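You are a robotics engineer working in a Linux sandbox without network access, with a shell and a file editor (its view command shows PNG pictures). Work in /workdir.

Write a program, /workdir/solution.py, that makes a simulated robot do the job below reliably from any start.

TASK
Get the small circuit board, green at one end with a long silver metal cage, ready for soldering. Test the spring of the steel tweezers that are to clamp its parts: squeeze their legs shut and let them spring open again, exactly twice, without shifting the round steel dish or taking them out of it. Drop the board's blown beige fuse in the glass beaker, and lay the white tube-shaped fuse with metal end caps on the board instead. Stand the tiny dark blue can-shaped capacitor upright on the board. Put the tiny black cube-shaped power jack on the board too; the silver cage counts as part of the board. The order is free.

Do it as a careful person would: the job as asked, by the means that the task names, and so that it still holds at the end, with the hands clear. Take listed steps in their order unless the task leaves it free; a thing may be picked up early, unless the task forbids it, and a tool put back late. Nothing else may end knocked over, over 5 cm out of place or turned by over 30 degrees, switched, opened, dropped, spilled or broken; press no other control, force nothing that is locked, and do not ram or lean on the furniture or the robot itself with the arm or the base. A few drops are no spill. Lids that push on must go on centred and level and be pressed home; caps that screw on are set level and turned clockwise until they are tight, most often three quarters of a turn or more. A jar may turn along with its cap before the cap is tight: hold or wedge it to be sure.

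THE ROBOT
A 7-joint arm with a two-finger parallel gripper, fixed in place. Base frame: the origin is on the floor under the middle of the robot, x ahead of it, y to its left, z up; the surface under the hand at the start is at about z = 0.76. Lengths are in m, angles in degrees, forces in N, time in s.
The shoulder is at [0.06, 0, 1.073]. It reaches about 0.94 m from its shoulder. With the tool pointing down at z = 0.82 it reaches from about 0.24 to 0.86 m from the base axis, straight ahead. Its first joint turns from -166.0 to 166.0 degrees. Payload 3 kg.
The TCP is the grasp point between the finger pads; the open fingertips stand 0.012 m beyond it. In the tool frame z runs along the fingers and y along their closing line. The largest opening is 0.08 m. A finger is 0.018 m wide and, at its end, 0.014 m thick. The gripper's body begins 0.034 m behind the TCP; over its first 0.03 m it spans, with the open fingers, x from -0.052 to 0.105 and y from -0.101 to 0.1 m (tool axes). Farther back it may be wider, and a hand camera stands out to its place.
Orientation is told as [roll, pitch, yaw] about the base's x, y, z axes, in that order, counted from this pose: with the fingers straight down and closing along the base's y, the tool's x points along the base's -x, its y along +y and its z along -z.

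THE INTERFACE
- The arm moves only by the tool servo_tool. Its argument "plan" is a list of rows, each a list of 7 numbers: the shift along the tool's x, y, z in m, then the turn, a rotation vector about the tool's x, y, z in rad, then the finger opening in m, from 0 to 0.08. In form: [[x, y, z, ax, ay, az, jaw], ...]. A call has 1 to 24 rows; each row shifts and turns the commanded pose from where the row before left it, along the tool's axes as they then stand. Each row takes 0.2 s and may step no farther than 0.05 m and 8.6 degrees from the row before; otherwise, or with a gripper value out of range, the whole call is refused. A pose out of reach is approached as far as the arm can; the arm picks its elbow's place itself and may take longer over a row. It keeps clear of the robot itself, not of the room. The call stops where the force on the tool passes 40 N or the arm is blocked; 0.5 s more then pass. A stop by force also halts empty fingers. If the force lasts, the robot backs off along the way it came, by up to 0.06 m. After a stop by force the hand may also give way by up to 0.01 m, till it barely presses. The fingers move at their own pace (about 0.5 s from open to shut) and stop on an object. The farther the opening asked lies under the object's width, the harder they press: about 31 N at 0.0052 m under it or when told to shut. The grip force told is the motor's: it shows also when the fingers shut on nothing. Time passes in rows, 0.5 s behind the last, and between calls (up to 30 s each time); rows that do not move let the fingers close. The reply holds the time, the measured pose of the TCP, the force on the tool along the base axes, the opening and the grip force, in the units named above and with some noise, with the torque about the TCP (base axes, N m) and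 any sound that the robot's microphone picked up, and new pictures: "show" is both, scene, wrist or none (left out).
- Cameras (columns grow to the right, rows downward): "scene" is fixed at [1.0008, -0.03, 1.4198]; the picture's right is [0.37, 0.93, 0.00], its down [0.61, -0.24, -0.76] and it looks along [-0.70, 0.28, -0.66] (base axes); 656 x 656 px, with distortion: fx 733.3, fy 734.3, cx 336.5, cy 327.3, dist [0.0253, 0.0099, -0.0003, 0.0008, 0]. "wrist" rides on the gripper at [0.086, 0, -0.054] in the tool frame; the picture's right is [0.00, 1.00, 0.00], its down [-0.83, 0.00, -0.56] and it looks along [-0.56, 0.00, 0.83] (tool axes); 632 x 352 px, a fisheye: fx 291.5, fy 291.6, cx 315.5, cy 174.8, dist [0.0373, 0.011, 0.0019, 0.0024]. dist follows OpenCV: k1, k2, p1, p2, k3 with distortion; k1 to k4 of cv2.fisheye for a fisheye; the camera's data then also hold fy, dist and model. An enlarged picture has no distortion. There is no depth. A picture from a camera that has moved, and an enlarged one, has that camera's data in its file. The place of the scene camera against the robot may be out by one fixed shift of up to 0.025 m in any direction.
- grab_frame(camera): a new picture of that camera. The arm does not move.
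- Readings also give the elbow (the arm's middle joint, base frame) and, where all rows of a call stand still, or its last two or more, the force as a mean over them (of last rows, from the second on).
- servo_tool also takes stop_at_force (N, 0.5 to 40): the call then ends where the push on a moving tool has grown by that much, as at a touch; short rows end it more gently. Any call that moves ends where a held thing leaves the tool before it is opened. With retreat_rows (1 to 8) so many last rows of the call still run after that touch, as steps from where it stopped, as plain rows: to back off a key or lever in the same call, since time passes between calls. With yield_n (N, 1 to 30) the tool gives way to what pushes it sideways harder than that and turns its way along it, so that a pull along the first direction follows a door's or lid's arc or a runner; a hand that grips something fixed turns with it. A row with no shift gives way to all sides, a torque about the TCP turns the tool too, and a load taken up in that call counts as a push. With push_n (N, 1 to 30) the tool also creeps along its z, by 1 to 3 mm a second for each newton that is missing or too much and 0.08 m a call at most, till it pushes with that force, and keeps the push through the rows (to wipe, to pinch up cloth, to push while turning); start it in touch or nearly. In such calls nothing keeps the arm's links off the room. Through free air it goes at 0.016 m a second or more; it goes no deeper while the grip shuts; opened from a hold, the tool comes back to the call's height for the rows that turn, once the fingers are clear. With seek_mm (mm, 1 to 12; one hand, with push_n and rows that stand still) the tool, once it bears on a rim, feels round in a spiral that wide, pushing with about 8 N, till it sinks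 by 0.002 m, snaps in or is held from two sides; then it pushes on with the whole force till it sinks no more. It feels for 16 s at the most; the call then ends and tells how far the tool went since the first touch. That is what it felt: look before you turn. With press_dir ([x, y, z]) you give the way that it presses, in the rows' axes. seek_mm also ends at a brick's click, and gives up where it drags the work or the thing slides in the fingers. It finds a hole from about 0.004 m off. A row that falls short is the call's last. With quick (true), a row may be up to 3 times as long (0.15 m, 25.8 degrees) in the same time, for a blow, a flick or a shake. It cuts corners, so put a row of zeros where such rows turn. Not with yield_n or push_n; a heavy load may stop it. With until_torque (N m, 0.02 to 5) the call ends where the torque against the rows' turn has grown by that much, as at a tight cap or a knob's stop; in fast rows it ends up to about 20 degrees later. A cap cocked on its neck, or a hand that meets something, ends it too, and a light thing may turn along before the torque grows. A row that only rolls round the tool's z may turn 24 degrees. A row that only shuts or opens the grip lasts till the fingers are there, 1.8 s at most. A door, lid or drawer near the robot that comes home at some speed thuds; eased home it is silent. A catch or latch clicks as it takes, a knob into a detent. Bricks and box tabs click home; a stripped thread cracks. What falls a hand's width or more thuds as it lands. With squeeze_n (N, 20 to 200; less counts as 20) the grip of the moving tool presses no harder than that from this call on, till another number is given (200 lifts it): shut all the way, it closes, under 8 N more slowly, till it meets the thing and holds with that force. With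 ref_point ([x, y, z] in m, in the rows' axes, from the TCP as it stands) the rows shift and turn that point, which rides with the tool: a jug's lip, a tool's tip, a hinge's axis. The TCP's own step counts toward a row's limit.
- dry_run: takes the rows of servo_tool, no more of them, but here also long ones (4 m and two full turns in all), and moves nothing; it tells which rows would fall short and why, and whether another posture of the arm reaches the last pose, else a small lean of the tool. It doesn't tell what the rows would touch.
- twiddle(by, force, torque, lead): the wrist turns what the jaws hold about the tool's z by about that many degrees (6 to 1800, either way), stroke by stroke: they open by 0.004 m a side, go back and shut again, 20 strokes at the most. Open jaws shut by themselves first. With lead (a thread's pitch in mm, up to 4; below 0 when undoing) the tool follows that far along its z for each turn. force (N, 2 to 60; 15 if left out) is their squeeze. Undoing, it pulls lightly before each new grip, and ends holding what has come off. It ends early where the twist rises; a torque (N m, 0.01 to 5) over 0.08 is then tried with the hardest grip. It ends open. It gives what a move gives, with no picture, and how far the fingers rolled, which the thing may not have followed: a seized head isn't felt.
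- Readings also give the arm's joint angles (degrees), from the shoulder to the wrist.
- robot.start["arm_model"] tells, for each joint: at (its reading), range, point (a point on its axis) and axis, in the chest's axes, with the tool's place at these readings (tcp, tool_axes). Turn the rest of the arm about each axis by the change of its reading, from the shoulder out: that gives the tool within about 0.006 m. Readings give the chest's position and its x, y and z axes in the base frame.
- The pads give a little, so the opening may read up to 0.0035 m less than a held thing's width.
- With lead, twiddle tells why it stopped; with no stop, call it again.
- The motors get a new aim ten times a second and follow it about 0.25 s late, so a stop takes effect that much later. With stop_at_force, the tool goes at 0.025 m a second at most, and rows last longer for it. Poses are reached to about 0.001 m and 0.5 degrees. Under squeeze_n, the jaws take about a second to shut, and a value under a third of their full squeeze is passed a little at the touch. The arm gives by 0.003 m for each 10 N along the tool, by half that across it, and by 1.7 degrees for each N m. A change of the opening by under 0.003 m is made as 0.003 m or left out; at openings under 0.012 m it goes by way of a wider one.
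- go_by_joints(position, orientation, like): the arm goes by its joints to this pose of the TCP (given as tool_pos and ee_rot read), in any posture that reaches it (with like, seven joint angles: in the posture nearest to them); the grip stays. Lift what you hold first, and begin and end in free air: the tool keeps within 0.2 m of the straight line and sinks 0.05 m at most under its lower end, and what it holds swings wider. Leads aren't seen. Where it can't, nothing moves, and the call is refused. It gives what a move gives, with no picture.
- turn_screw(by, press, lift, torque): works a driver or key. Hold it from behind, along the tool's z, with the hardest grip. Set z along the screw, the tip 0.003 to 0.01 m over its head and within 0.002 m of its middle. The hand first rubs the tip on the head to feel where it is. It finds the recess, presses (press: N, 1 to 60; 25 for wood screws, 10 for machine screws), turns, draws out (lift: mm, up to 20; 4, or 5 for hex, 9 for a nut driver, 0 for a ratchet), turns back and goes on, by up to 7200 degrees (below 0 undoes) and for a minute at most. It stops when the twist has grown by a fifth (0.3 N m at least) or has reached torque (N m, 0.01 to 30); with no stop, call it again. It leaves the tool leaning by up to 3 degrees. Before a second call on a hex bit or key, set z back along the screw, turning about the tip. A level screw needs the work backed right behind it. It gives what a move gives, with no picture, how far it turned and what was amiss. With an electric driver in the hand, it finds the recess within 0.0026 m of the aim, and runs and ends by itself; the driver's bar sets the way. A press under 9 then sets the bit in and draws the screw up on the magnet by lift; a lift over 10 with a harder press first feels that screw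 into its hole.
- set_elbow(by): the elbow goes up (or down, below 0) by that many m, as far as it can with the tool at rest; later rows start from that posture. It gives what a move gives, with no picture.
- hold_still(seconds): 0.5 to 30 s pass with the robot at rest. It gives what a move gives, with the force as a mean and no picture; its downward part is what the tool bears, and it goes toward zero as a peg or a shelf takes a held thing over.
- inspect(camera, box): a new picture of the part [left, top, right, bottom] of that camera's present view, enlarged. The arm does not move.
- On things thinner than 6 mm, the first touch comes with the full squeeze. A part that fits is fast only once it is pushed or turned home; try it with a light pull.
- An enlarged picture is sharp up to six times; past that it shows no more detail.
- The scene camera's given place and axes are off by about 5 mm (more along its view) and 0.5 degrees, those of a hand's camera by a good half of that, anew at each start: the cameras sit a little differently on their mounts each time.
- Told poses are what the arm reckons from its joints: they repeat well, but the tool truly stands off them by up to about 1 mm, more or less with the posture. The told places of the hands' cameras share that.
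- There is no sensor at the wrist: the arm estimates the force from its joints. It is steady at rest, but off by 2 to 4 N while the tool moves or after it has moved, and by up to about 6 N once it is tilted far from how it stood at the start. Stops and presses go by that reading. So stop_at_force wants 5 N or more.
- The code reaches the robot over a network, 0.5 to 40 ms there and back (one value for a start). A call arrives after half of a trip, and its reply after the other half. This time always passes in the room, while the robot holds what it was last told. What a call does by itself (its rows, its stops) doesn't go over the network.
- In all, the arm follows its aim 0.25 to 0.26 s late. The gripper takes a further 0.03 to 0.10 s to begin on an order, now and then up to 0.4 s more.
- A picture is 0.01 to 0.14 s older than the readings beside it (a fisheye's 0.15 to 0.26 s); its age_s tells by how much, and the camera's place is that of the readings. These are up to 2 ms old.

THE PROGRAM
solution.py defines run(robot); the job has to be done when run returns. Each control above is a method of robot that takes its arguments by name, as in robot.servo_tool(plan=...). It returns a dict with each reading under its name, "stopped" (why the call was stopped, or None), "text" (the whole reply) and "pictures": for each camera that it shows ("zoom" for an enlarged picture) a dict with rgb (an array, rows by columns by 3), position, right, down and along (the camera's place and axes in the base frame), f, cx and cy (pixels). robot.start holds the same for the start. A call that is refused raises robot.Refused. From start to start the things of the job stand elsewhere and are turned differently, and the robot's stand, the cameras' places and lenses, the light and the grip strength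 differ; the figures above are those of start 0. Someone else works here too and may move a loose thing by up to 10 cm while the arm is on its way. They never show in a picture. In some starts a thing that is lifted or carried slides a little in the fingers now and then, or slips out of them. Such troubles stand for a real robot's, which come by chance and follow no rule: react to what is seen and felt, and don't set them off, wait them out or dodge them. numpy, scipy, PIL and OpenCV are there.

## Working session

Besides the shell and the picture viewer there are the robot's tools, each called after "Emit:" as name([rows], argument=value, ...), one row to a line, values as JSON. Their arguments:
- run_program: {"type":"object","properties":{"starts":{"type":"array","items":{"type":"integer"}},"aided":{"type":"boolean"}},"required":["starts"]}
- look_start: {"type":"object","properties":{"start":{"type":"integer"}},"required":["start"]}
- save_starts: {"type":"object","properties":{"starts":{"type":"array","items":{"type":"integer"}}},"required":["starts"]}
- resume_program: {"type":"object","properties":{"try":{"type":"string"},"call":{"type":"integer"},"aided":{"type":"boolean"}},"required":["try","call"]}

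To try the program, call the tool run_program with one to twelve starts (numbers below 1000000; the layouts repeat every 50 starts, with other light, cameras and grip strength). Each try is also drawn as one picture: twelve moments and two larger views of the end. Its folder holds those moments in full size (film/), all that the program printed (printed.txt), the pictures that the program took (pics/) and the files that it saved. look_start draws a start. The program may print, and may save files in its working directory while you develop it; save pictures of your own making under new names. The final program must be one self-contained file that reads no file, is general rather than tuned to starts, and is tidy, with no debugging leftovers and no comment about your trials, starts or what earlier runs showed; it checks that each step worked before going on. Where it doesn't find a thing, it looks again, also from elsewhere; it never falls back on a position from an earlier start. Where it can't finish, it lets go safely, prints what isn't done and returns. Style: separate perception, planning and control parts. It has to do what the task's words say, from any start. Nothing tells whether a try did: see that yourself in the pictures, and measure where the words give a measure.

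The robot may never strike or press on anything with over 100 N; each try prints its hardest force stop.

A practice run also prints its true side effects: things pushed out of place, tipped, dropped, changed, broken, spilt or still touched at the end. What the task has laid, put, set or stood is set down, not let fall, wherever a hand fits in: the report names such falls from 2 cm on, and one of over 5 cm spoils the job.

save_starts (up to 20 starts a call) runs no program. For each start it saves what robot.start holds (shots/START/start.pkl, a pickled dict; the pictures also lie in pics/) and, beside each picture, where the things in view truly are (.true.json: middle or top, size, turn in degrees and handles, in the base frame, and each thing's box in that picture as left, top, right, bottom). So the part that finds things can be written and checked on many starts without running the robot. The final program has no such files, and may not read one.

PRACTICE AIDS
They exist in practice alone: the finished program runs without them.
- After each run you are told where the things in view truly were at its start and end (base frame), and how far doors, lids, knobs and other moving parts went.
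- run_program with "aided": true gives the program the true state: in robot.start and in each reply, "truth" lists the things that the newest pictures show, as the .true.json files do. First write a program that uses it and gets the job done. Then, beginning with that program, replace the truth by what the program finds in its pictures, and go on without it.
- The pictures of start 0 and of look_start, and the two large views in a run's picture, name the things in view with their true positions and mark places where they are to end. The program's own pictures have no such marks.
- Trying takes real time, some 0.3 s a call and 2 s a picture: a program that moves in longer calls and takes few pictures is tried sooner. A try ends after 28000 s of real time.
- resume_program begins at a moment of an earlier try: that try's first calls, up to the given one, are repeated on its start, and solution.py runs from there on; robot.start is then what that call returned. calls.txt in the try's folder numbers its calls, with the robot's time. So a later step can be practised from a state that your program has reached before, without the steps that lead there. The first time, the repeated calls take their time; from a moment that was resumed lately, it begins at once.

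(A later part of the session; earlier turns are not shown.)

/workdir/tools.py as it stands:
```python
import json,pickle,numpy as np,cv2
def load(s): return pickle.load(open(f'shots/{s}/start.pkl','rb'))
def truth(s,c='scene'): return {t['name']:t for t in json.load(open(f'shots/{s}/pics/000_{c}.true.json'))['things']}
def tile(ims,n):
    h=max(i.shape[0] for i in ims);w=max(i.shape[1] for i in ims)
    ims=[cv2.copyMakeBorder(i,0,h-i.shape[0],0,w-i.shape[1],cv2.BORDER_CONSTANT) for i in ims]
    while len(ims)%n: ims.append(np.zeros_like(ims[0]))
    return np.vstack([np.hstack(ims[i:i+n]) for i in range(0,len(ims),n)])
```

View /workdir/v/a.png

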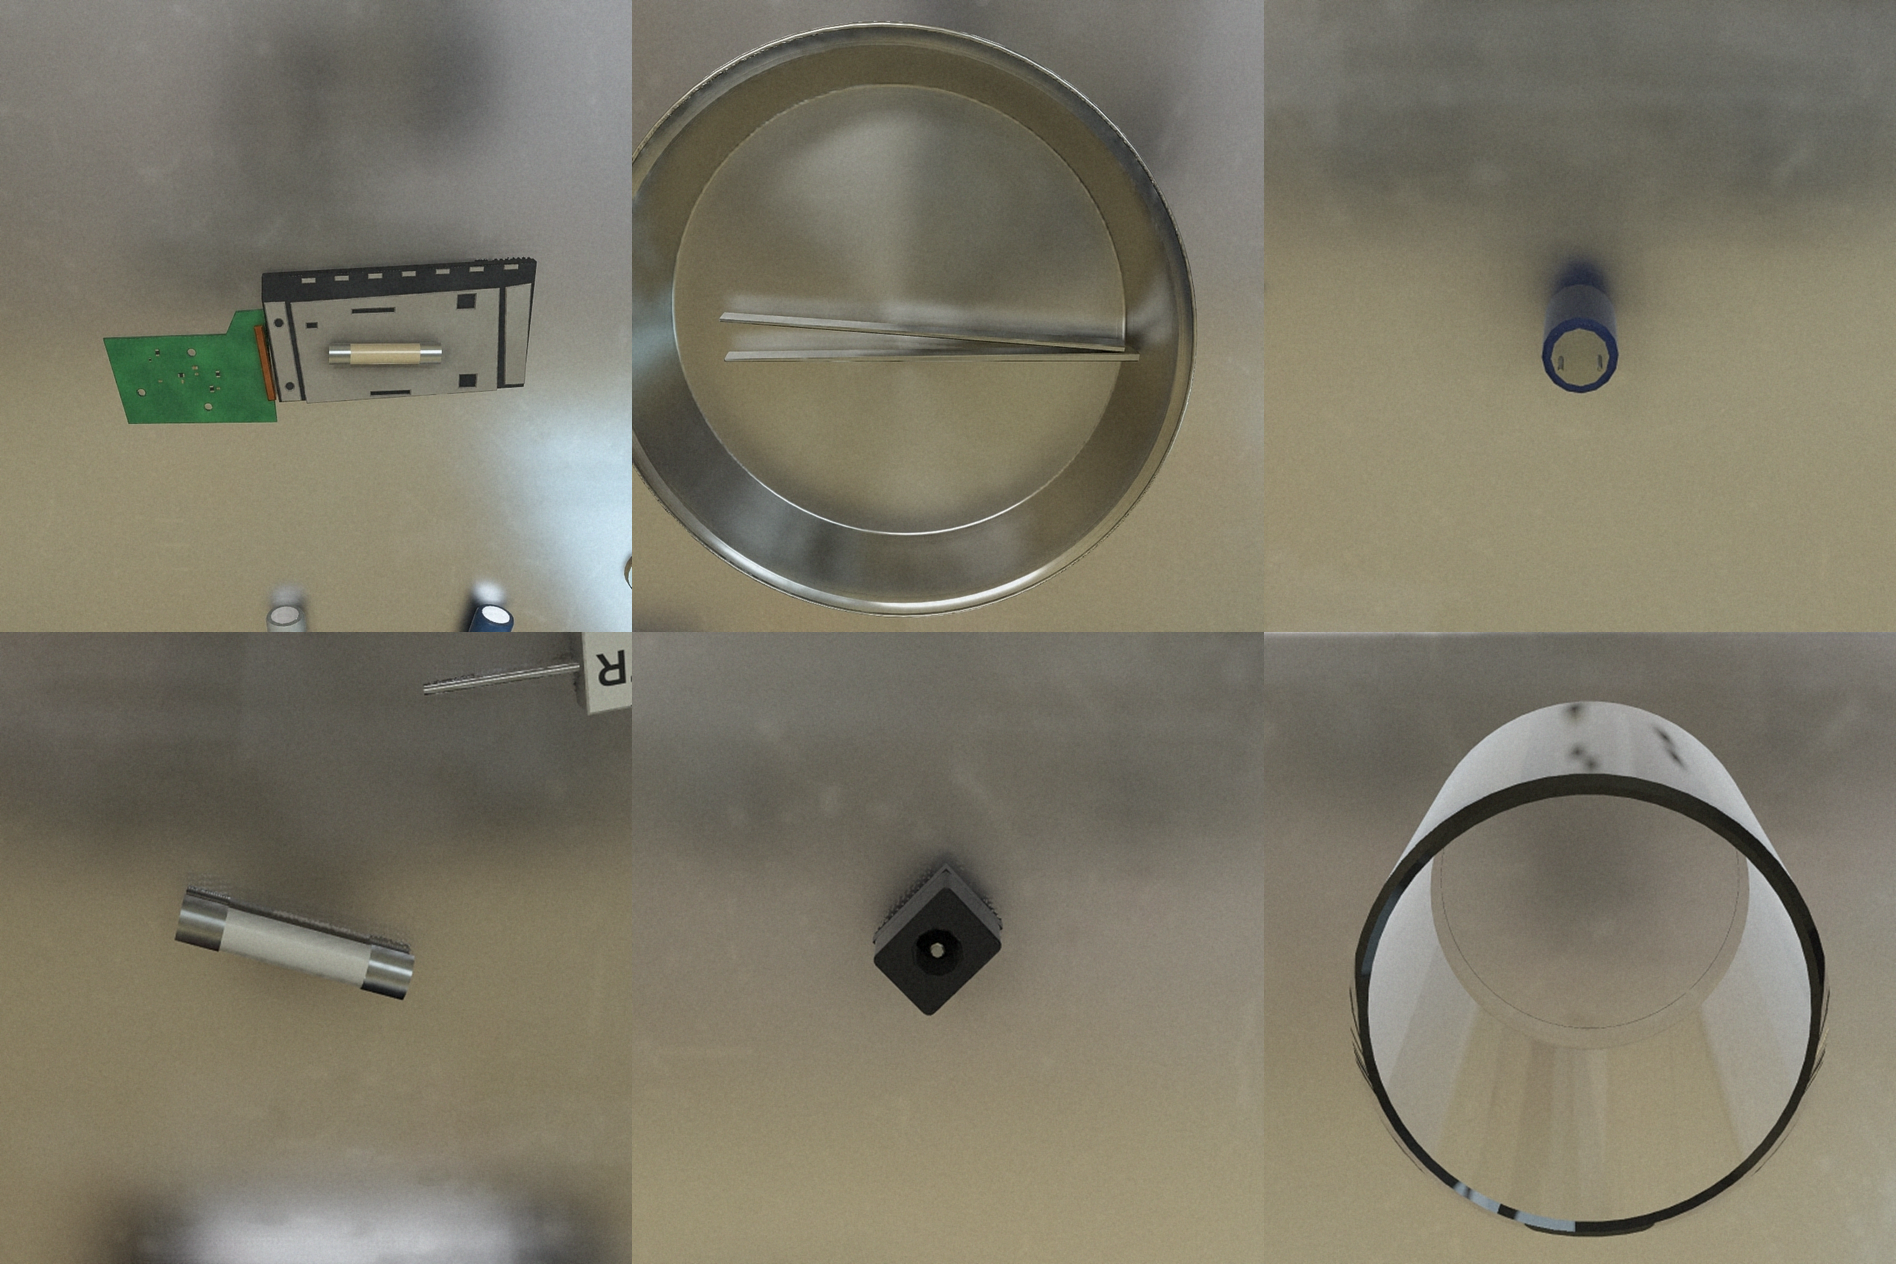

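View /workdir/v/b.png

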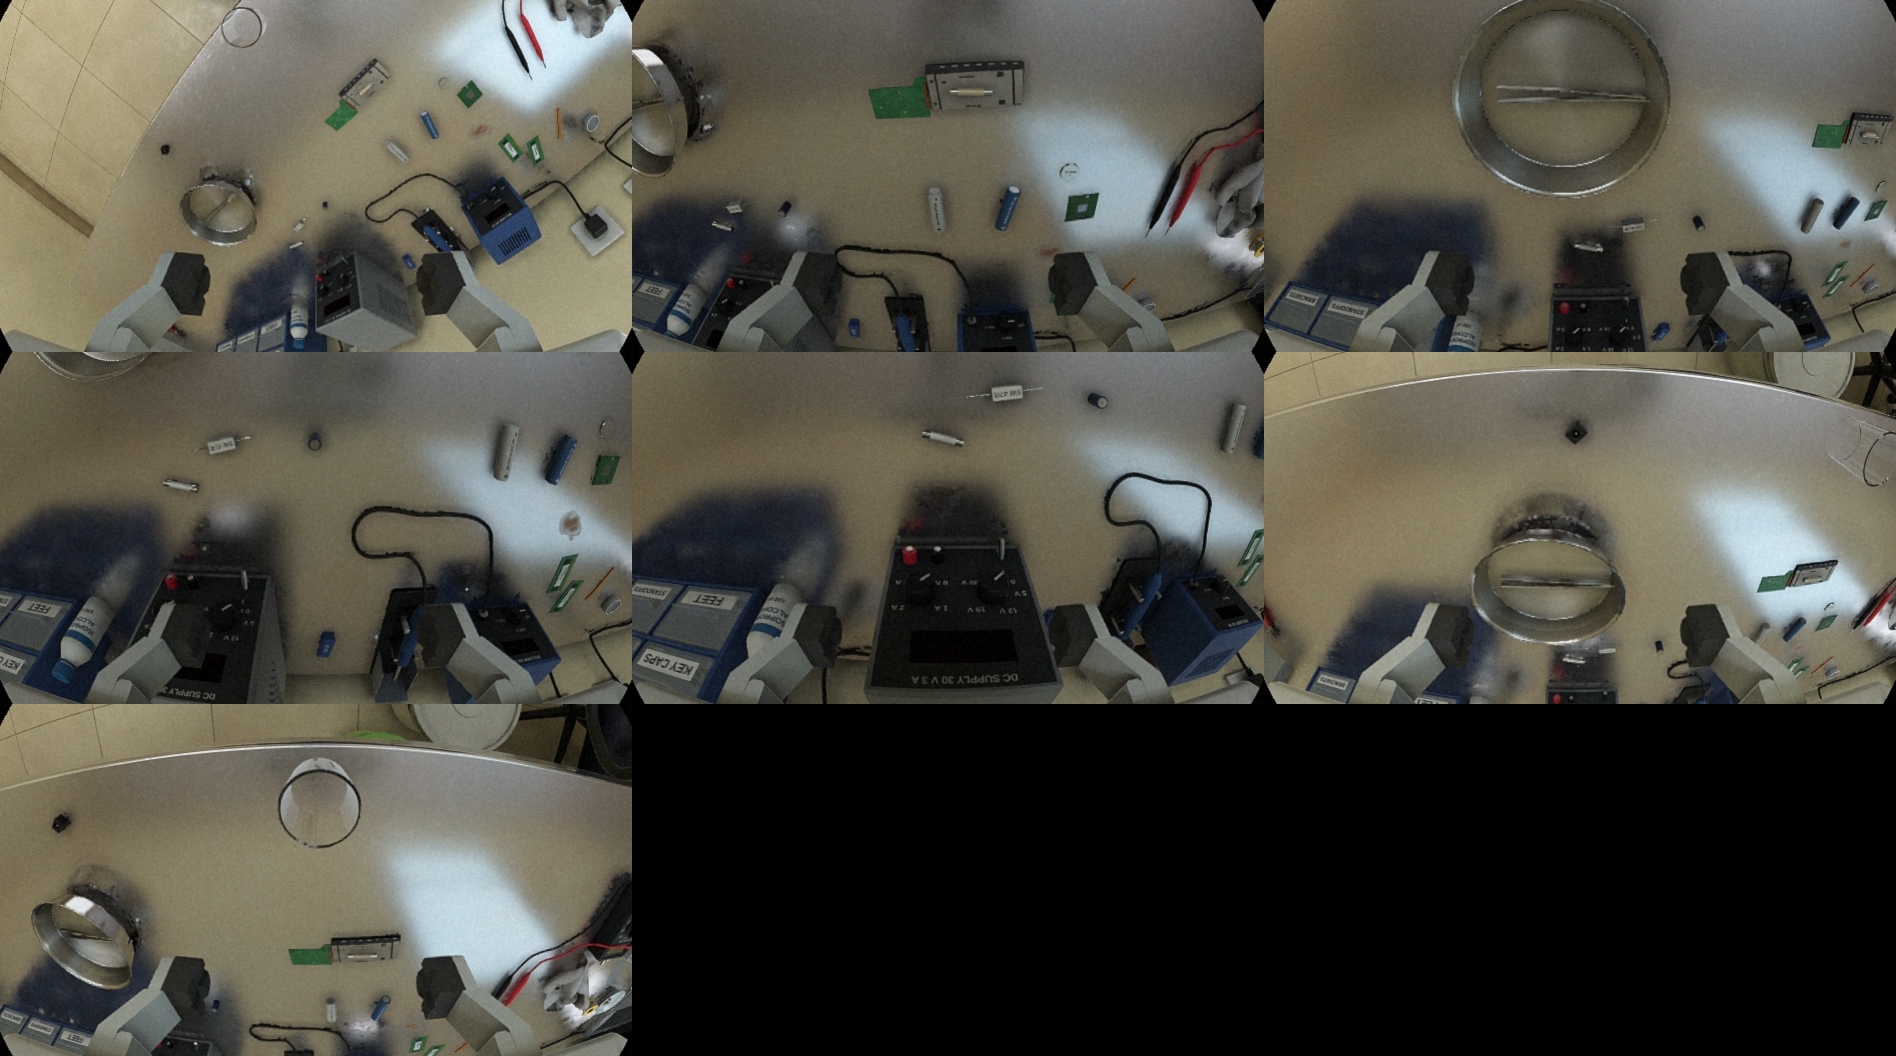

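```bash
cd /workdir; cat > devlib.py <<'E'
import numpy as np, cv2, pickle
from scipy.spatial.transform import Rotation as Rot
R0=np.diag([-1.,1,-1])
def rot(r): return Rot.from_euler('xyz',r['ee_rot'],degrees=True).as_matrix()@R0
def down(yaw,lean=0): return Rot.from_euler('z',yaw,degrees=True).as_matrix()@Rot.from_euler('y',-lean,degrees=True).as_matrix()@R0
def project(pic,P):
    d=np.asarray(P)-pic['position'];x,y,z=d@pic['right'],d@pic['down'],d@pic['along']
    if pic.get('model')=='fisheye':
        r=np.hypot(x,y);th=np.arctan2(r,z);k=pic['dist'];td=th*(1+k[0]*th**2+k[1]*th**4+k[2]*th**6+k[3]*th**8)
        return pic['cx']+pic['f']*x*td/r,pic['cy']+pic['fy']*y*td/r
    return pic['cx']+pic['f']*x/z,pic['cy']+pic['f']*y/z
class A:
    def __init__(s,robot): s.robot=robot;s.r=robot.start;s.jaw=0.08;s.T={};s.upd(s.r)
    def upd(s,r):
        for t in r.get('truth',[]) or []: s.T[t['name']]=t
        if 'tool_pos' in r: s.r=r
        return r
    @property
    def p(s): return np.array(s.r['tool_pos'])
    @property
    def R(s): return rot(s.r)
    def rows(s,p,R,step=0.04):
        p0=s.p;Rc=s.R
        rv=Rot.from_matrix(Rc.T@R).as_rotvec()
        n=int(max(1,np.ceil(np.linalg.norm(p-p0)/step),np.ceil(np.linalg.norm(rv)/0.14)))
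        return [list(map(float,[*((Rc@Rot.from_rotvec(rv*i/n).as_matrix()).T@(p-p0)/n),*(rv/n),s.jaw])) for i in range(n)]
    def go(s,p,R=None,jaw=None,step=0.04,**kw):
        if jaw is not None: s.jaw=jaw
        if R is None: R=s.R
        p=np.array(p,float);rows=s.rows(p,R,step)
        for i in range(0,len(rows),24):
            s.upd(s.robot.servo_tool(plan=rows[i:i+24],**kw))
        s.say('go err mm',np.round((s.p-p)*1000,1),'deg',np.round(np.degrees(Rot.from_matrix(s.R@R.T).as_rotvec()),1))
        return s.r
    def say(s,*a): print(*a,'| t',s.r['clock'],s.r['tool_pos'],'F',s.r['wrist_force'],'op',s.r['opening'],s.r['grasp_force'],s.r['stopped'],s.r.get('sound',''))
    def grip(s,jaw,n=1,**kw):
        s.jaw=jaw;s.upd(s.robot.servo_tool(plan=[[0,0,0,0,0,0,jaw]]*n,**kw));s.say('grip',jaw);return s.r
    def frame(s,c='wrist'): return s.upd(s.robot.grab_frame(camera=c))['pictures'][c]
    def zoom(s,c,P,h,pic=None):
        if pic is None: pic=s.frame(c)
        u,v=project(pic,P);H,W=pic['rgb'].shape[:2]
        u=np.clip(u,h,W-h);v=np.clip(v,h,H-h)
        return s.upd(s.robot.inspect(camera=c,box=[int(u-h),int(v-h),int(u+h),int(v+h)]))['pictures']['zoom']
E
cat > solution.py <<'E'
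import sys; sys.path.insert(0,'/workdir')
from devlib import *
def run(robot):
    a=A(robot);sc=robot.start['pictures']['scene']
    c=np.array([0.55,0.15,1.0])
    d=sc['position']-c;az=np.degrees(np.arctan2(d[1],d[0]))
    print('az',az)
    for yaw in (az,az+90):
        a.go(c,down(yaw),jaw=0.08);a.go(c,down(yaw));a.go(c,down(yaw))
        a.zoom('scene',c+[0,0,.05],130,sc)
    a.grip(0.0);a.zoom('scene',c+[0,0,.05],130,sc)
    a.grip(0.0,3)
    el=np.degrees(np.arctan2(d[2],np.hypot(d[0],d[1])))
    a.go(c,down(az,el),jaw=0.0);a.go(c,down(az,el))
    a.zoom('scene',a.p-a.R[:,2]*.04,130,sc);a.zoom('scene',a.p,55,sc)
    a.grip(0.03);a.zoom('scene',a.p,55,sc)
    R=down(az,el)@Rot.from_euler('z',-90,degrees=True).as_matrix()
    a.go(c,R);a.go(c,R)
    a.zoom('scene',a.p-a.R[:,2]*.06,160,sc);a.zoom('scene',a.p,55,sc)
    R=down(45)
    a.go([.6,.17,.9],R)
    for i in range(3): a.go([.6,.17,.9],R)
    for dx in (0.001,0.002,0.0025,0.002,0.0): a.go([.6+dx,.17,.9],R)
    for i in range(2): a.grip(0.03)
    t=a.T['tweezers leg'];piv=np.array(t['pivot']);ax=np.array(t['centre'])-piv;ax/=np.linalg.norm(ax)
    g=piv+ax*0.07+np.array([1,1,0])*0.002
    R=down(-47)
    a.go(g+[0,0,.06],R);a.go(g+[0,0,.06],R)
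    a.zoom('wrist',g,100)
    a.go(g+[0,0,.02],R)
    r=a.go(g+[0,0,-.01],R,stop_at_force=5,step=.002);print(r['text'])
    a.go(a.p+[0,0,.002],R)
    for k in range(2):
        a.zoom('wrist',g,60);print(a.T['tweezers leg'],a.T.get('steel tweezers'))
        r=a.grip(0.0);print(r['text']);a.zoom('wrist',g,60);print(a.T['tweezers leg'],a.T.get('steel tweezers'))
        a.grip(0.03)
    a.zoom('wrist',g,60)
    a.go(g+[0,0,.15],R)
E
```

```text
(no output)
```

Emit:
run_program(starts=[0], aided=true)

```text
start 0: the program ran to its end; ended at 41 s after 54 calls; force stops 0; side effects: none; picture: runs/003_start0/film.png
truly, at the start (base frame, m): tweezers leg middle [0.6, 0.17, 0.778], turned to -0.0 degrees (shut 0.0, open 5.0); beige ceramic fuse middle [0.387, 0.419, 0.769], turned -45.0 degrees; small glass beaker middle [0.291, 0.254, 0.788], turned -23.0 degrees; blue capacitor middle [0.61, 0.364, 0.77], turned -43.0 degrees; card slot board middle [0.401, 0.405, 0.763], turned -45.0 degrees; white ceramic fuse middle [0.721, 0.307, 0.763], turned 120.0 degrees; spare power jack middle [0.488, 0.079, 0.765], turned 89.0 degrees; grey penlight cell middle [0.493, 0.483, 0.767], turned 49.0 degrees; blue penlight cell middle [0.444, 0.533, 0.767], turned 35.0 degrees; coin cell middle [0.373, 0.547, 0.762], turned -45.0 degrees; spare processor chip middle [0.387, 0.596, 0.762], turned -39.0 degrees
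truly, at the end (base frame, m): tweezers leg middle [0.598, 0.169, 0.778], turned to -0.0 degrees (shut 0.0, open 5.0); beige ceramic fuse middle [0.387, 0.419, 0.769], turned -45.0 degrees; blue capacitor middle [0.61, 0.364, 0.77], turned -43.0 degrees; card slot board middle [0.401, 0.405, 0.763], turned -45.0 degrees; white ceramic fuse middle [0.721, 0.307, 0.763], turned 120.0 degrees; spare power jack middle [0.488, 0.079, 0.765], turned 89.0 degrees; steel tweezers middle [0.604, 0.171, 0.778], turned -50.0 degrees; steel parts dish middle [0.611, 0.163, 0.781], turned -47.0 degrees; power resistor middle [0.663, 0.313, 0.765], turned -35.0 degrees; supply current limit knob middle [0.802, 0.362, 0.826], turned to 0.0 degrees (shut 0.0, open 270.0); supply volts knob middle [0.762, 0.401, 0.826], turned to 0.0 degrees (shut 0.0, open 270.0); supply power switch middle [0.75, 0.408, 0.784], turned to -0.0 degrees (shut 0.0, open 40.0); grey penlight cell middle [0.493, 0.483, 0.767], turned 49.0 degrees; alcohol bottle cap middle [0.983, 0.304, 0.873], turned -45.0 degrees; bench power supply middle [0.855, 0.459, 0.835], turned -45.0 degrees; soldering iron cord middle [0.599, 0.528, 0.766]
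truly, parts that move: tweezers leg turns from 0 (shut) to 5 (open) degrees: -0 at the start, -0 to 5.3 on the way, -0 at the end; supply current limit knob turns from 0 (shut) to 270 (open) degrees: 0 at the start, 0 to 0 on the way, 0 at the end; supply volts knob turns from 0 (shut) to 270 (open) degrees: 0 at the start, 0 to 0 on the way, 0 at the end; supply power switch turns from 0 (shut) to 40 (open) degrees: -0 at the start, -0 to -0 on the way, -0 at the end
.0, 'shut_open': [0.0, 5.0]} {'name': 'steel tweezers', 'centre': [0.605, 0.173, 0.778], 'size': [0.118, 0.008, 0.006], 'yaw': -47.0, 'tilt': 0, 'foot_top_z': [0.775, 0.781]}
grip 0.0 | t 36.6 [0.6163, 0.1567, 0.7886] F [1.4, 0.2, 0.7] op 0.0015 30.8 None 
clock: 36.6
tool_pos: [0.6163, 0.1567, 0.7886]
ee_rot: [-0.2, -0.3, -46.7]
wrist_force: [1.4, 0.2, 0.7]
mean force: [1.34, -0.27, 0.55]
moment: [0.02, 0.11, -0.04]
opening: 0.0015
grasp_force: 30.8
joint angles: [25.6, 32.6, -9.3, 119.9, 9.8, 28.3, 55.9]
elbow: [0.281, 0.0909, 1.2949]
joints allow a turn about the tool's z of: [90.0, -310.0]
chest position: [0.0001, 0.0001, 1.0729]
chest axes: [[1.0, 0.0, 0.0], [0.0, 1.0, 0.0], [0.0, 0.0, 1.0]]
heard: click
{'name': 'tweezers leg', 'centre': [0.601, 0.171, 0.778], 'moves': 'turns', 'axis': [0.0, 0.0, 1.0], 'pivot': [0.567, 0.207, 0.778], 'now': 5.3, 'shut_open': [0.0, 5.0]} {'name': 'steel tweezers', 'centre': [0.603, 0.171, 0.778], 'size': [0.118, 0.008, 0.006], 'yaw': -50.0, 'tilt': 0, 'foot_top_z': [0.775, 0.781]}
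grip 0.03 | t 37.5 [0.6163, 0.1567, 0.7885] F [0.8, -0.4, 0.7] op 0.0303 0.0 None 
{'name': 'tweezers leg', 'centre': [0.598, 0.169, 0.778], 'moves': 'turns', 'axis': [0.0, 0.0, 1.0], 'pivot': [0.567, 0.207, 0.778], 'now': -0.0, 'shut_open': [0.0, 5.0]} {'name': 'steel tweezers', 'centre': [0.604, 0.171, 0.778], 'size': [0.118, 0.008, 0.006], 'yaw': -49.0, 'tilt': 0, 'foot_top_z': [0.775, 0.781]}
grip 0.0 | t 38.5 [0.6165, 0.1568, 0.7886] F [1.5, 0.1, 0.7] op 0.0015 30.9 None 
clock: 38.5
tool_pos: [0.6165, 0.1568, 0.7886]
ee_rot: [-0.2, -0.3, -46.7]
wrist_force: [1.5, 0.1, 0.7]
mean force: [1.39, -0.12, 0.77]
moment: [-0.02, 0.07, -0.04]
opening: 0.0015
grasp_force: 30.9
joint angles: [25.7, 32.6, -9.3, 119.9, 9.8, 28.3, 55.9]
elbow: [0.281, 0.0909, 1.2949]
joints allow a turn about the tool's z of: [90.0, -310.0]
chest position: [0.0001, 0.0001, 1.0729]
chest axes: [[1.0, 0.0, 0.0], [0.0, 1.0, 0.0], [0.0, 0.0, 1.0]]
heard: click
{'name': 'tweezers leg', 'centre': [0.601, 0.172, 0.778], 'moves': 'turns', 'axis': [0.0, 0.0, 1.0], 'pivot': [0.567, 0.207, 0.778], 'now': 5.3, 'shut_open': [0.0, 5.0]} {'name': 'steel tweezers', 'centre': [0.603, 0.171, 0.778], 'size': [0.118, 0.008, 0.006], 'yaw': -50.0, 'tilt': 0, 'foot_top_z': [0.775, 0.782]}
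grip 0.03 | t 39.9 [0.6166, 0.1567, 0.7887] F [1.6, -0.3, 0.6] op 0.0303 0.1 None 
go err mm [-1.1 -0.7 -0.1] deg [ 0.1 -0.2 -0.3] | t 41.2 [0.6147, 0.1554, 0.9279] F [0.1, 0.2, -1.7] op 0.0303 0.1 None
```

```bash
cd /workdir; grep -E "^(go|grip|az)" runs/003_start0/printed.txt | cut -c1-200; python3 -c "
from tools import *
import glob
fs=sorted(glob.glob('runs/003_start0/pics/*zoom*.png'));print(fs)
cv2.imwrite('v/a.png',tile([cv2.imread(f) for f in fs[2:8]],3))
cv2.imwrite('v/b.png',tile([cv2.imread(f) for f in fs[8:]],3))
"
```

```text
az -21.76633938850469
go err mm [ 0.4  0.  -0.2] deg [-0.1  0.2 -0. ] | t 2.3 [0.5504, 0.15, 0.9998] F [1.1, -1.4, 0.8] op 0.0799 0.1 None 
go err mm [-0.4  0.3  0. ] deg [ 0.4 -0.1 -0. ] | t 3.0 [0.5496, 0.1503, 1.0] F [1.3, -1.9, 0.9] op 0.0799 0.0 None 
go err mm [ 0.6  0.1 -0.1] deg [-0.2  0.1 -0. ] | t 3.7 [0.5506, 0.1501, 0.9999] F [0.8, -2.1, -0.3] op 0.0799 0.0 None 
go err mm [0.4 0.2 0.1] deg [-0.1  0.   0.1] | t 6.7 [0.5504, 0.1502, 1.0001] F [0.5, -0.5, 0.3] op 0.0799 0.0 None 
go err mm [-0.7 -0.2 -0.1] deg [-0.1  0.  -0. ] | t 7.4 [0.5493, 0.1498, 0.9999] F [0.7, -0.5, 1.2] op 0.0799 0.0 None 
go err mm [-0.4  0.  -0.3] deg [-0.1  0.  -0. ] | t 8.1 [0.5496, 0.15, 0.9997] F [-0.1, -0.6, 1.0] op 0.0799 0.1 None 
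grip 0.0 | t 9.2 [0.5501, 0.1498, 0.9995] F [-0.5, -0.5, 0.5] op 0.0 22.8 None 
grip 0.0 | t 10.4 [0.5501, 0.1498, 0.9995] F [-0.4, -0.6, 0.4] op 0.0 23.4 None 
go err mm [ 0.6 -0.1  0.6] deg [-0.2  0.  -0.1] | t 13.6 [0.5506, 0.1499, 1.0006] F [0.2, 0.5, 0.7] op 0.0 22.9 None 
go err mm [-0.5  0.2 -0.5] deg [-0.1  0.1 -0.1] | t 14.3 [0.5495, 0.1502, 0.9995] F [-0.3, 1.2, 1.7] op 0.0 23.0 None 
grip 0.03 | t 15.3 [0.5495, 0.1502, 0.9995] F [-0.3, 1.2, 1.8] op 0.03 0.1 None 
go err mm [ 0.5 -0.3 -0.3] deg [-0.   0.2  0.4] | t 18.3 [0.5505, 0.1497, 0.9997] F [0.7, 0.6, 1.1] op 0.03 0.1 None 
go err mm [ 0.  -0.3  0. ] deg [ 0.2 -0.3 -0. ] | t 19.1 [0.55, 0.1497, 1.0] F [0.9, 0.2, 0.1] op 0.03 0.0 None 
go err mm [-0.2  0.4  0.3] deg [-0.2  0.4 -0. ] | t 20.9 [0.5998, 0.1704, 0.9003] F [0.0, -0.9, 0.4] op 0.03 0.0 None 
go err mm [-0.3 -0.1  0.1] deg [ 0.1 -0.4 -0.1] | t 21.6 [0.5997, 0.1699, 0.9001] F [0.2, -0.3, -0.5] op 0.03 0.0 None 
go err mm [-0.1  0.   0.1] deg [ 0.3  0.1 -0.1] | t 22.3 [0.5999, 0.17, 0.9001] F [0.4, -1.1, -0.4] op 0.03 0.2 None 
go err mm [ 0.2 -0.5  0.2] deg [-0.2 -0.1  0. ] | t 23.2 [0.6002, 0.1695, 0.9002] F [0.5, -1.9, 0.1] op 0.03 0.0 None 
go err mm [-0.9  1.  -1.1] deg [-0.2 -0.1  0. ] | t 23.9 [0.6001, 0.171, 0.8989] F [0.7, -1.8, 0.5] op 0.03 0.1 None 
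go err mm [ 0.8 -0.3  0.7] deg [ 0.5  0.2 -0.1] | t 24.6 [0.6028, 0.1697, 0.9007] F [0.0, -1.5, -1.0] op 0.03 0.1 None 
go err mm [ 0.2 -0.1 -0.5] deg [-0.2 -0.1  0.5] | t 25.3 [0.6027, 0.1699, 0.8995] F [-0.4, -0.6, -0.9] op 0.03 0.1 None 
go err mm [-0.6  0.3  0.6] deg [-0.2 -0.1  0. ] | t 26.0 [0.6014, 0.1703, 0.9006] F [0.8, -1.5, -1.0] op 0.03 0.0 None 
go err mm [ 0.3 -0.4 -0.4] deg [-0.2 -0.1  0. ] | t 26.7 [0.6003, 0.1696, 0.8996] F [0.7, -0.7, -0.5] op 0.03 0.1 None 
grip 0.03 | t 27.5 [0.6003, 0.1696, 0.8997] F [0.6, -0.5, -0.4] op 0.03 0.1 None 
grip 0.03 | t 28.2 [0.6003, 0.1696, 0.8997] F [0.5, -0.5, -0.4] op 0.03 0.1 None 
go err mm [ 0.4 -0.3  0.7] deg [ 0.4 -0.  -0.4] | t 31.1 [0.6162, 0.1558, 0.8387] F [0.2, 0.1, 2.2] op 0.03 0.1 None 
go err mm [-0.9  0.3 -0.3] deg [-0.1  0.2  0.3] | t 31.8 [0.6149, 0.1564, 0.8377] F [1.2, -0.7, 1.0] op 0.03 0.2 None 
go err mm [0.4 0.2 1. ] deg [ 0.2 -0.2 -0.2] | t 32.6 [0.6162, 0.1563, 0.799] F [0.3, -1.4, 0.9] op 0.03 0.2 None 
go err mm [ 0.4  0.1 18.3] deg [ 0.1 -0.1 -0.2] | t 34.9 [0.6162, 0.1562, 0.7863] F [0.0, -1.8, 1.1] op 0.03 0.1 stopped in row 9: the force on the tool changed by as much as was asked; the commanded 
go err mm [0.1 0.3 0.2] deg [-0.3  0.  -0.2] | t 35.6 [0.6163, 0.1565, 0.7885] F [1.2, -0.7, 0.3] op 0.03 0.1 None 
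grip 0.0 | t 36.6 [0.6163, 0.1567, 0.7886] F [1.4, 0.2, 0.7] op 0.0015 30.8 None 
grip 0.03 | t 37.5 [0.6163, 0.1567, 0.7885] F [0.8, -0.4, 0.7] op 0.0303 0.0 None 
grip 0.0 | t 38.5 [0.6165, 0.1568, 0.7886] F [1.5, 0.1, 0.7] op 0.0015 30.9 None 
grip 0.03 | t 39.9 [0.6166, 0.1567, 0.7887] F [1.6, -0.3, 0.6] op 0.0303 0.1 None 
go err mm [-1.1 -0.7 -0.1] deg [ 0.1 -0.2 -0.3] | t 41.2 [0.6147, 0.1554, 0.9279] F [0.1, 0.2, -1.7] op 0.0303 0.1 None 
['runs/003_start0/pics/004_zoom.png', 'runs/003_start0/pics/009_zoom.png', 'runs/003_start0/pics/011_zoom.png', 'runs/003_start0/pics/016_zoom.png', 'runs/003_start0/pics/017_zoom.png', 'runs/003_start0/pics/019_zoom.png', 'runs/003_start0/pics/023_zoom.png', 'runs/003_start0/pics/024_zoom.png', 'runs/003_start0/pics/041_zoom.png', 'runs/003_start0/pics/046_zoom.png', 'runs/003_start0/pics/050_zoom.png', 'runs/003_start0/pics/053_zoom.png', 'runs/003_start0/pics/056_zoom.png', 'runs/003_start0/pics/059_zoom.png']
```

View /workdir/v/a.png

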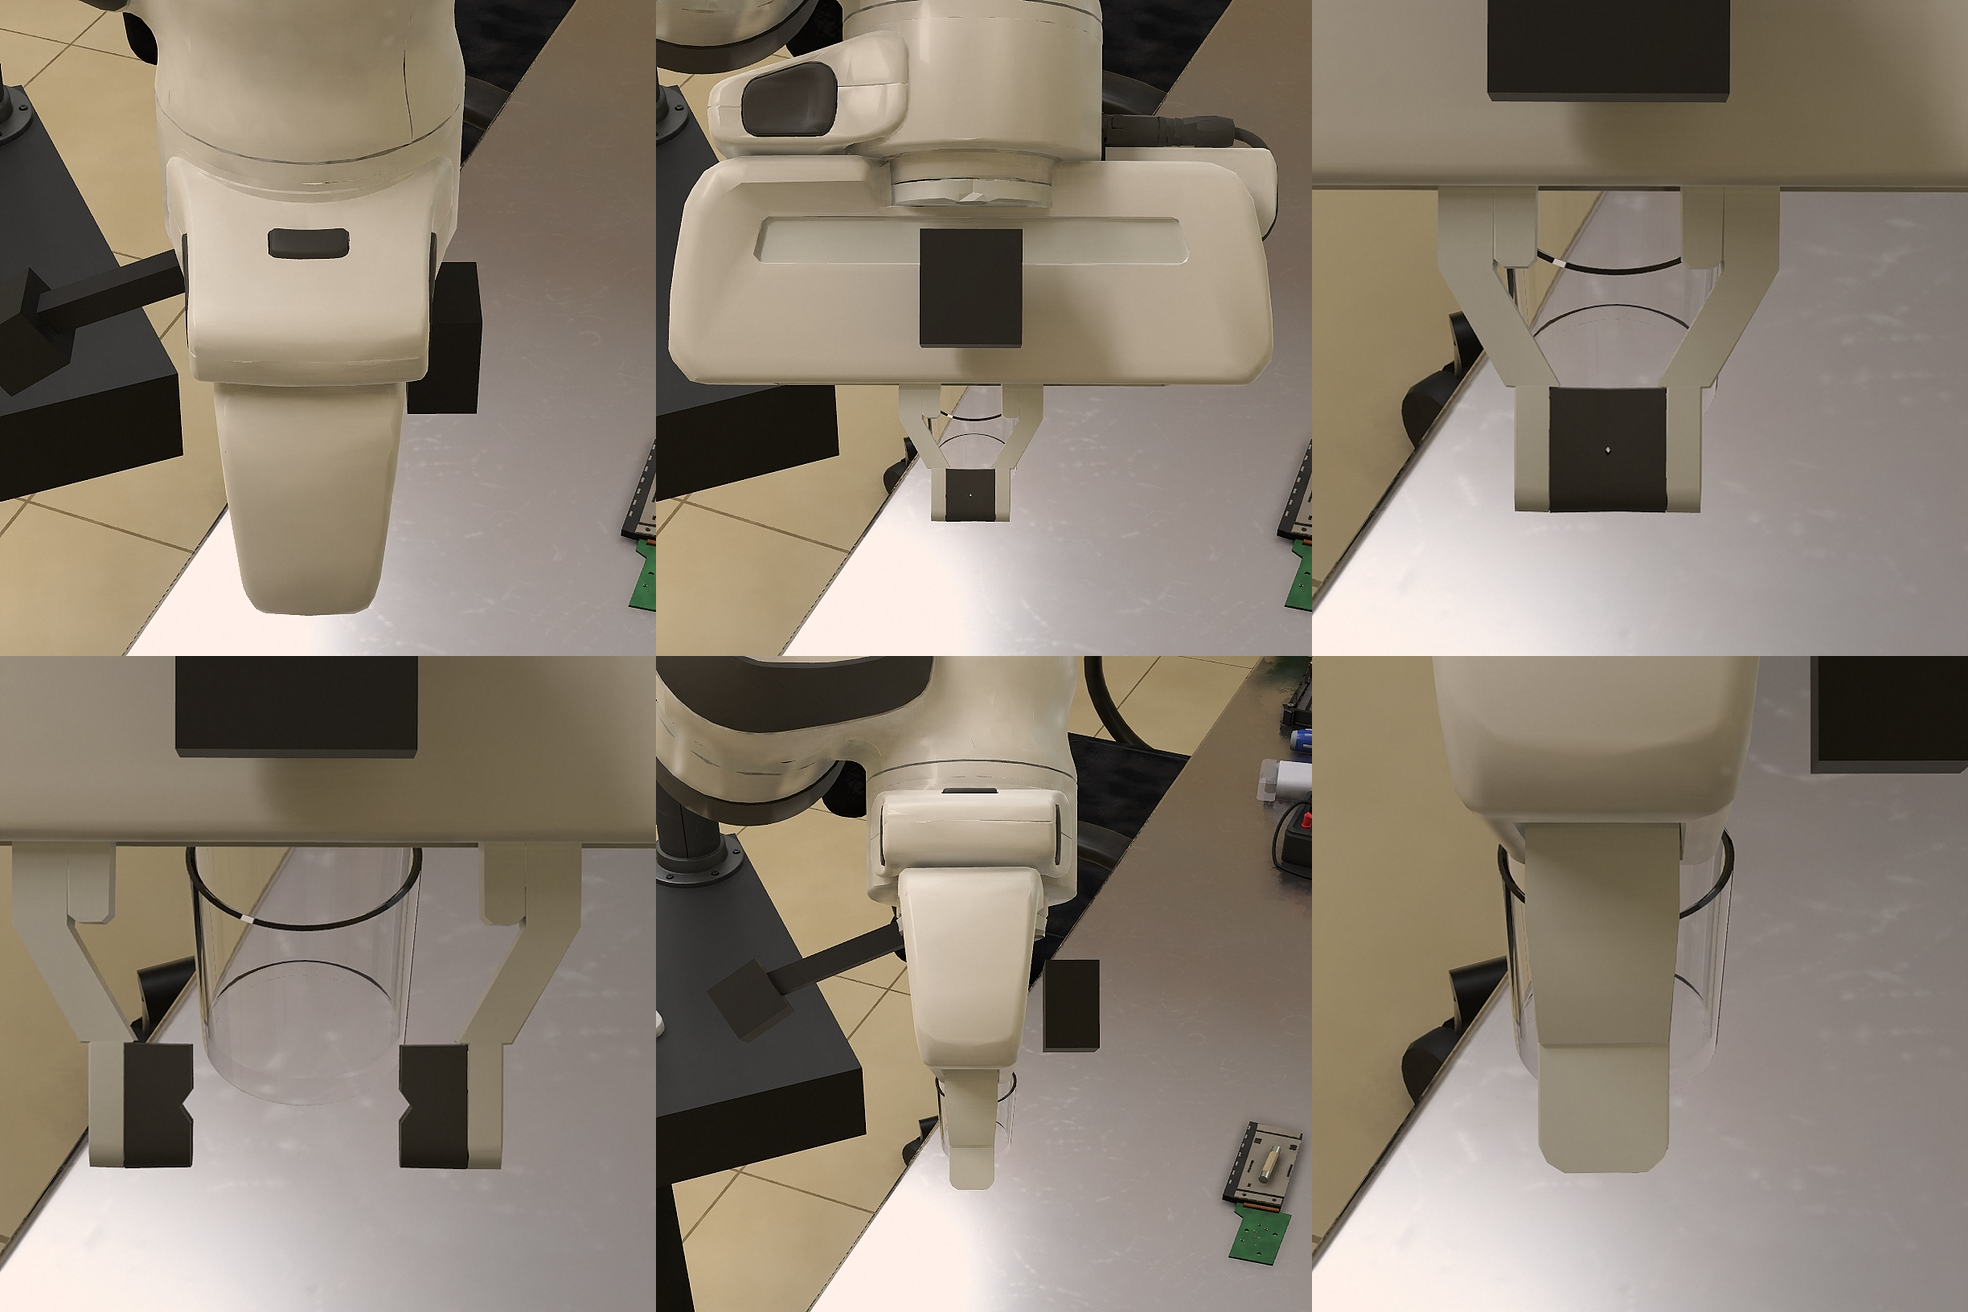

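View /workdir/v/b.png

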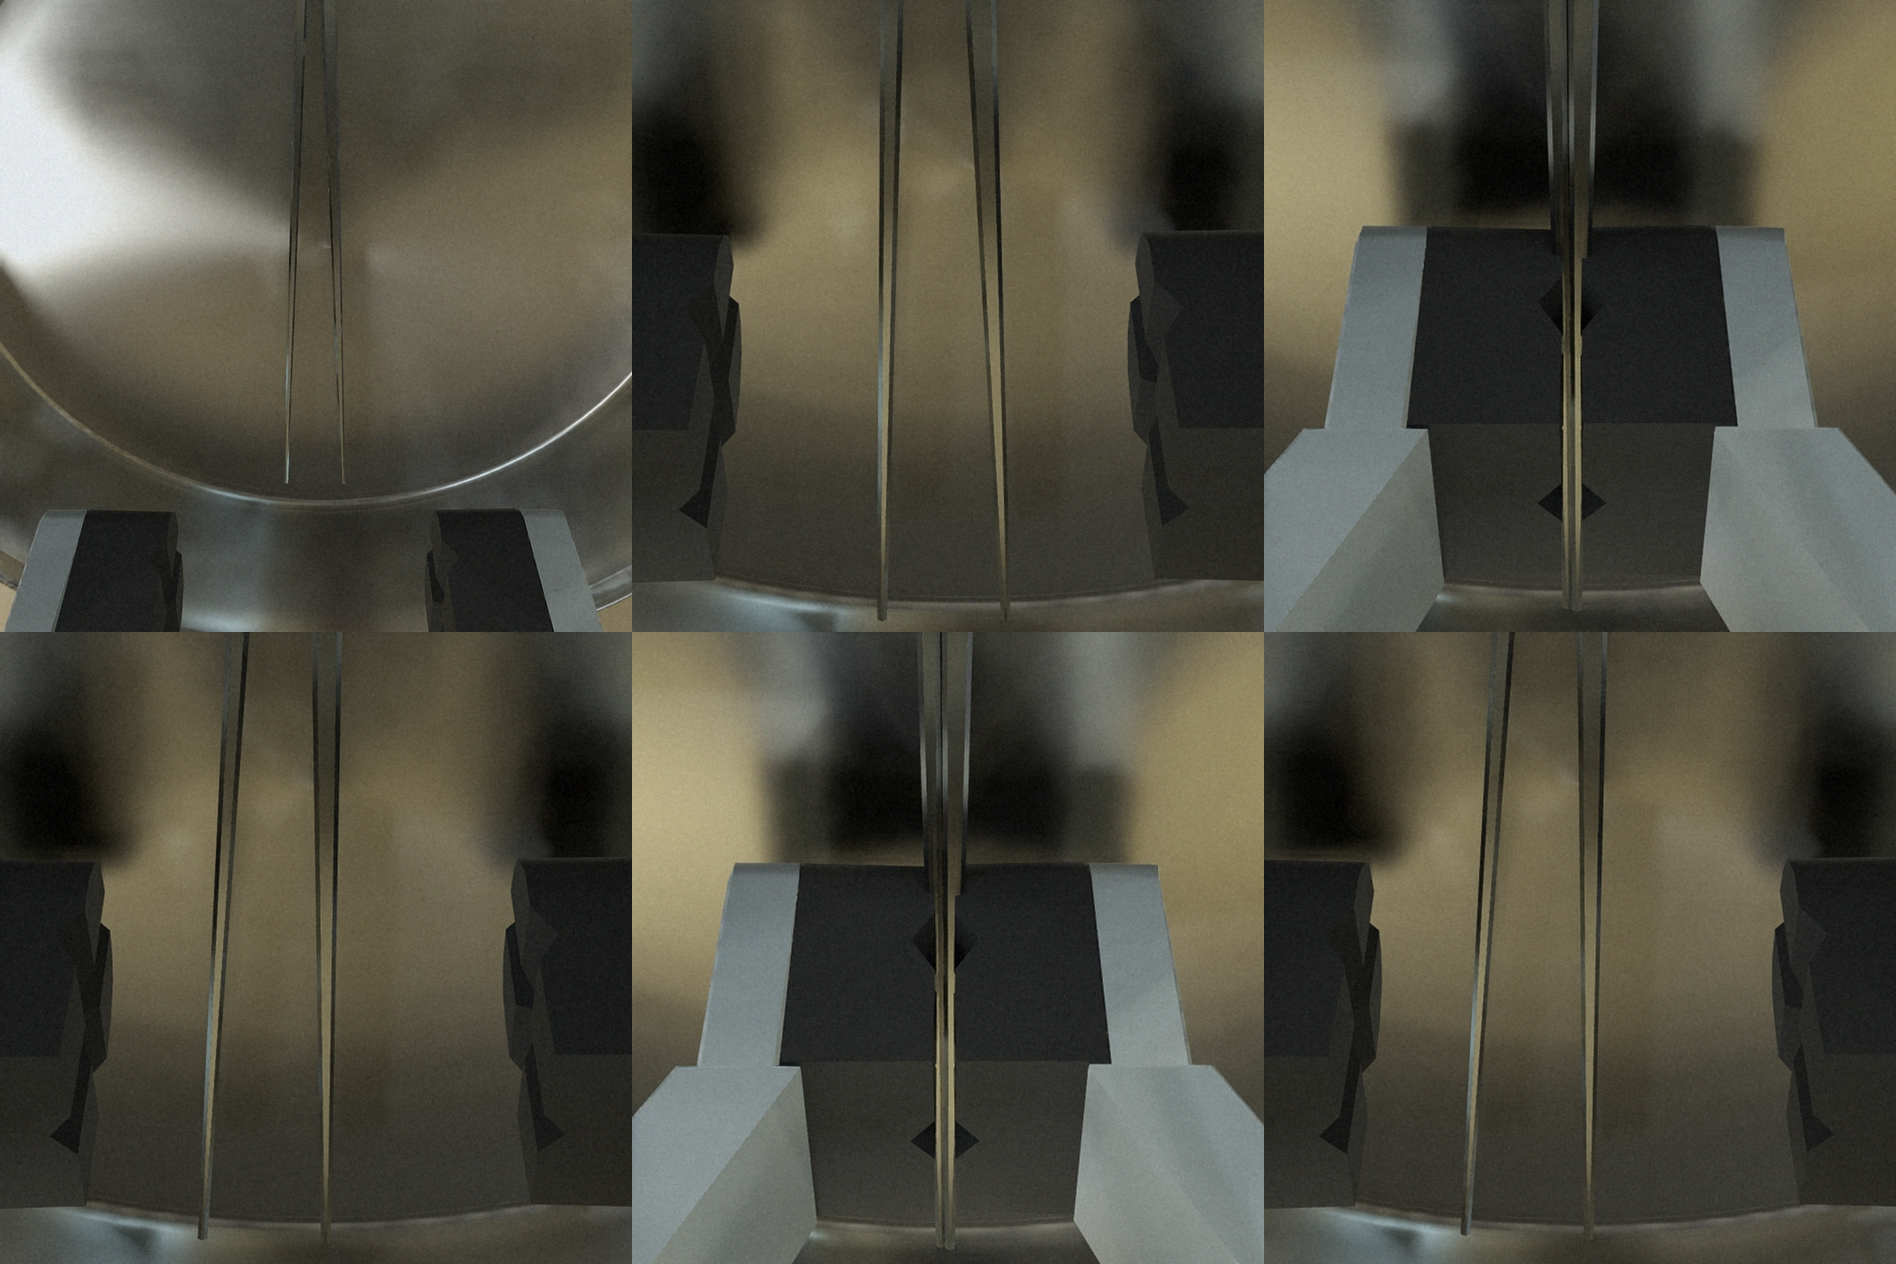

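```bash
cd /workdir; cat > solution.py <<'E'
import sys; sys.path.insert(0,'/workdir')
from devlib import *
def run(robot):
    a=A(robot)
    R=down(45)
    a.go([.5,.3,1.05],R)
    P=[]
    for i in range(12):
        r=a.upd(robot.servo_tool(plan=[[0.003*(-1)**i,0,0,0,0,0,.08]]));P.append(r['tool_pos']+r['ee_rot'])
    print(np.array(P))
    P=[]
    for i in range(12):
        r=a.upd(robot.servo_tool(plan=[[0.0,0,0.02*(-1)**i,0,0,0,.08]]+[[0,0,0,0,0,0,.08]]*(2 if i>5 else 0)));P.append(r['tool_pos']+r['ee_rot'])
    print(np.array(P))
    for rad,lean in ((.8,0),(.83,0),(.85,0),(.88,0),(.88,10),(.88,20),(.92,20),(.92,30),(.3,0),(.26,0)):
        p=np.array([rad*np.cos(.4),rad*np.sin(.4),.773]);Rg=down(23,lean)
        r=robot.dry_run(plan=[[*map(float,a.R.T@(p-a.p)),*map(float,Rot.from_matrix(a.R.T@Rg).as_rotvec()),.08]])
        print(rad,lean,np.round(Rg[:,2],2),r)
    for y in (-.5,-.25,0,.25,.5):
        for x in (.45,.65):
            p=Rot.from_euler('z',45,degrees=True).apply([x,y,1.15])
            a.go(p,down(45,-15));a.frame()
    Rb=Rot.from_euler('z',-45,degrees=True)
    for n,t in a.T.items(): print(n,np.round(Rb.apply(t['centre']),3),t.get('size'),t.get('yaw'),t.get('foot_top_z'))
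E
```

```text
(no output)
```

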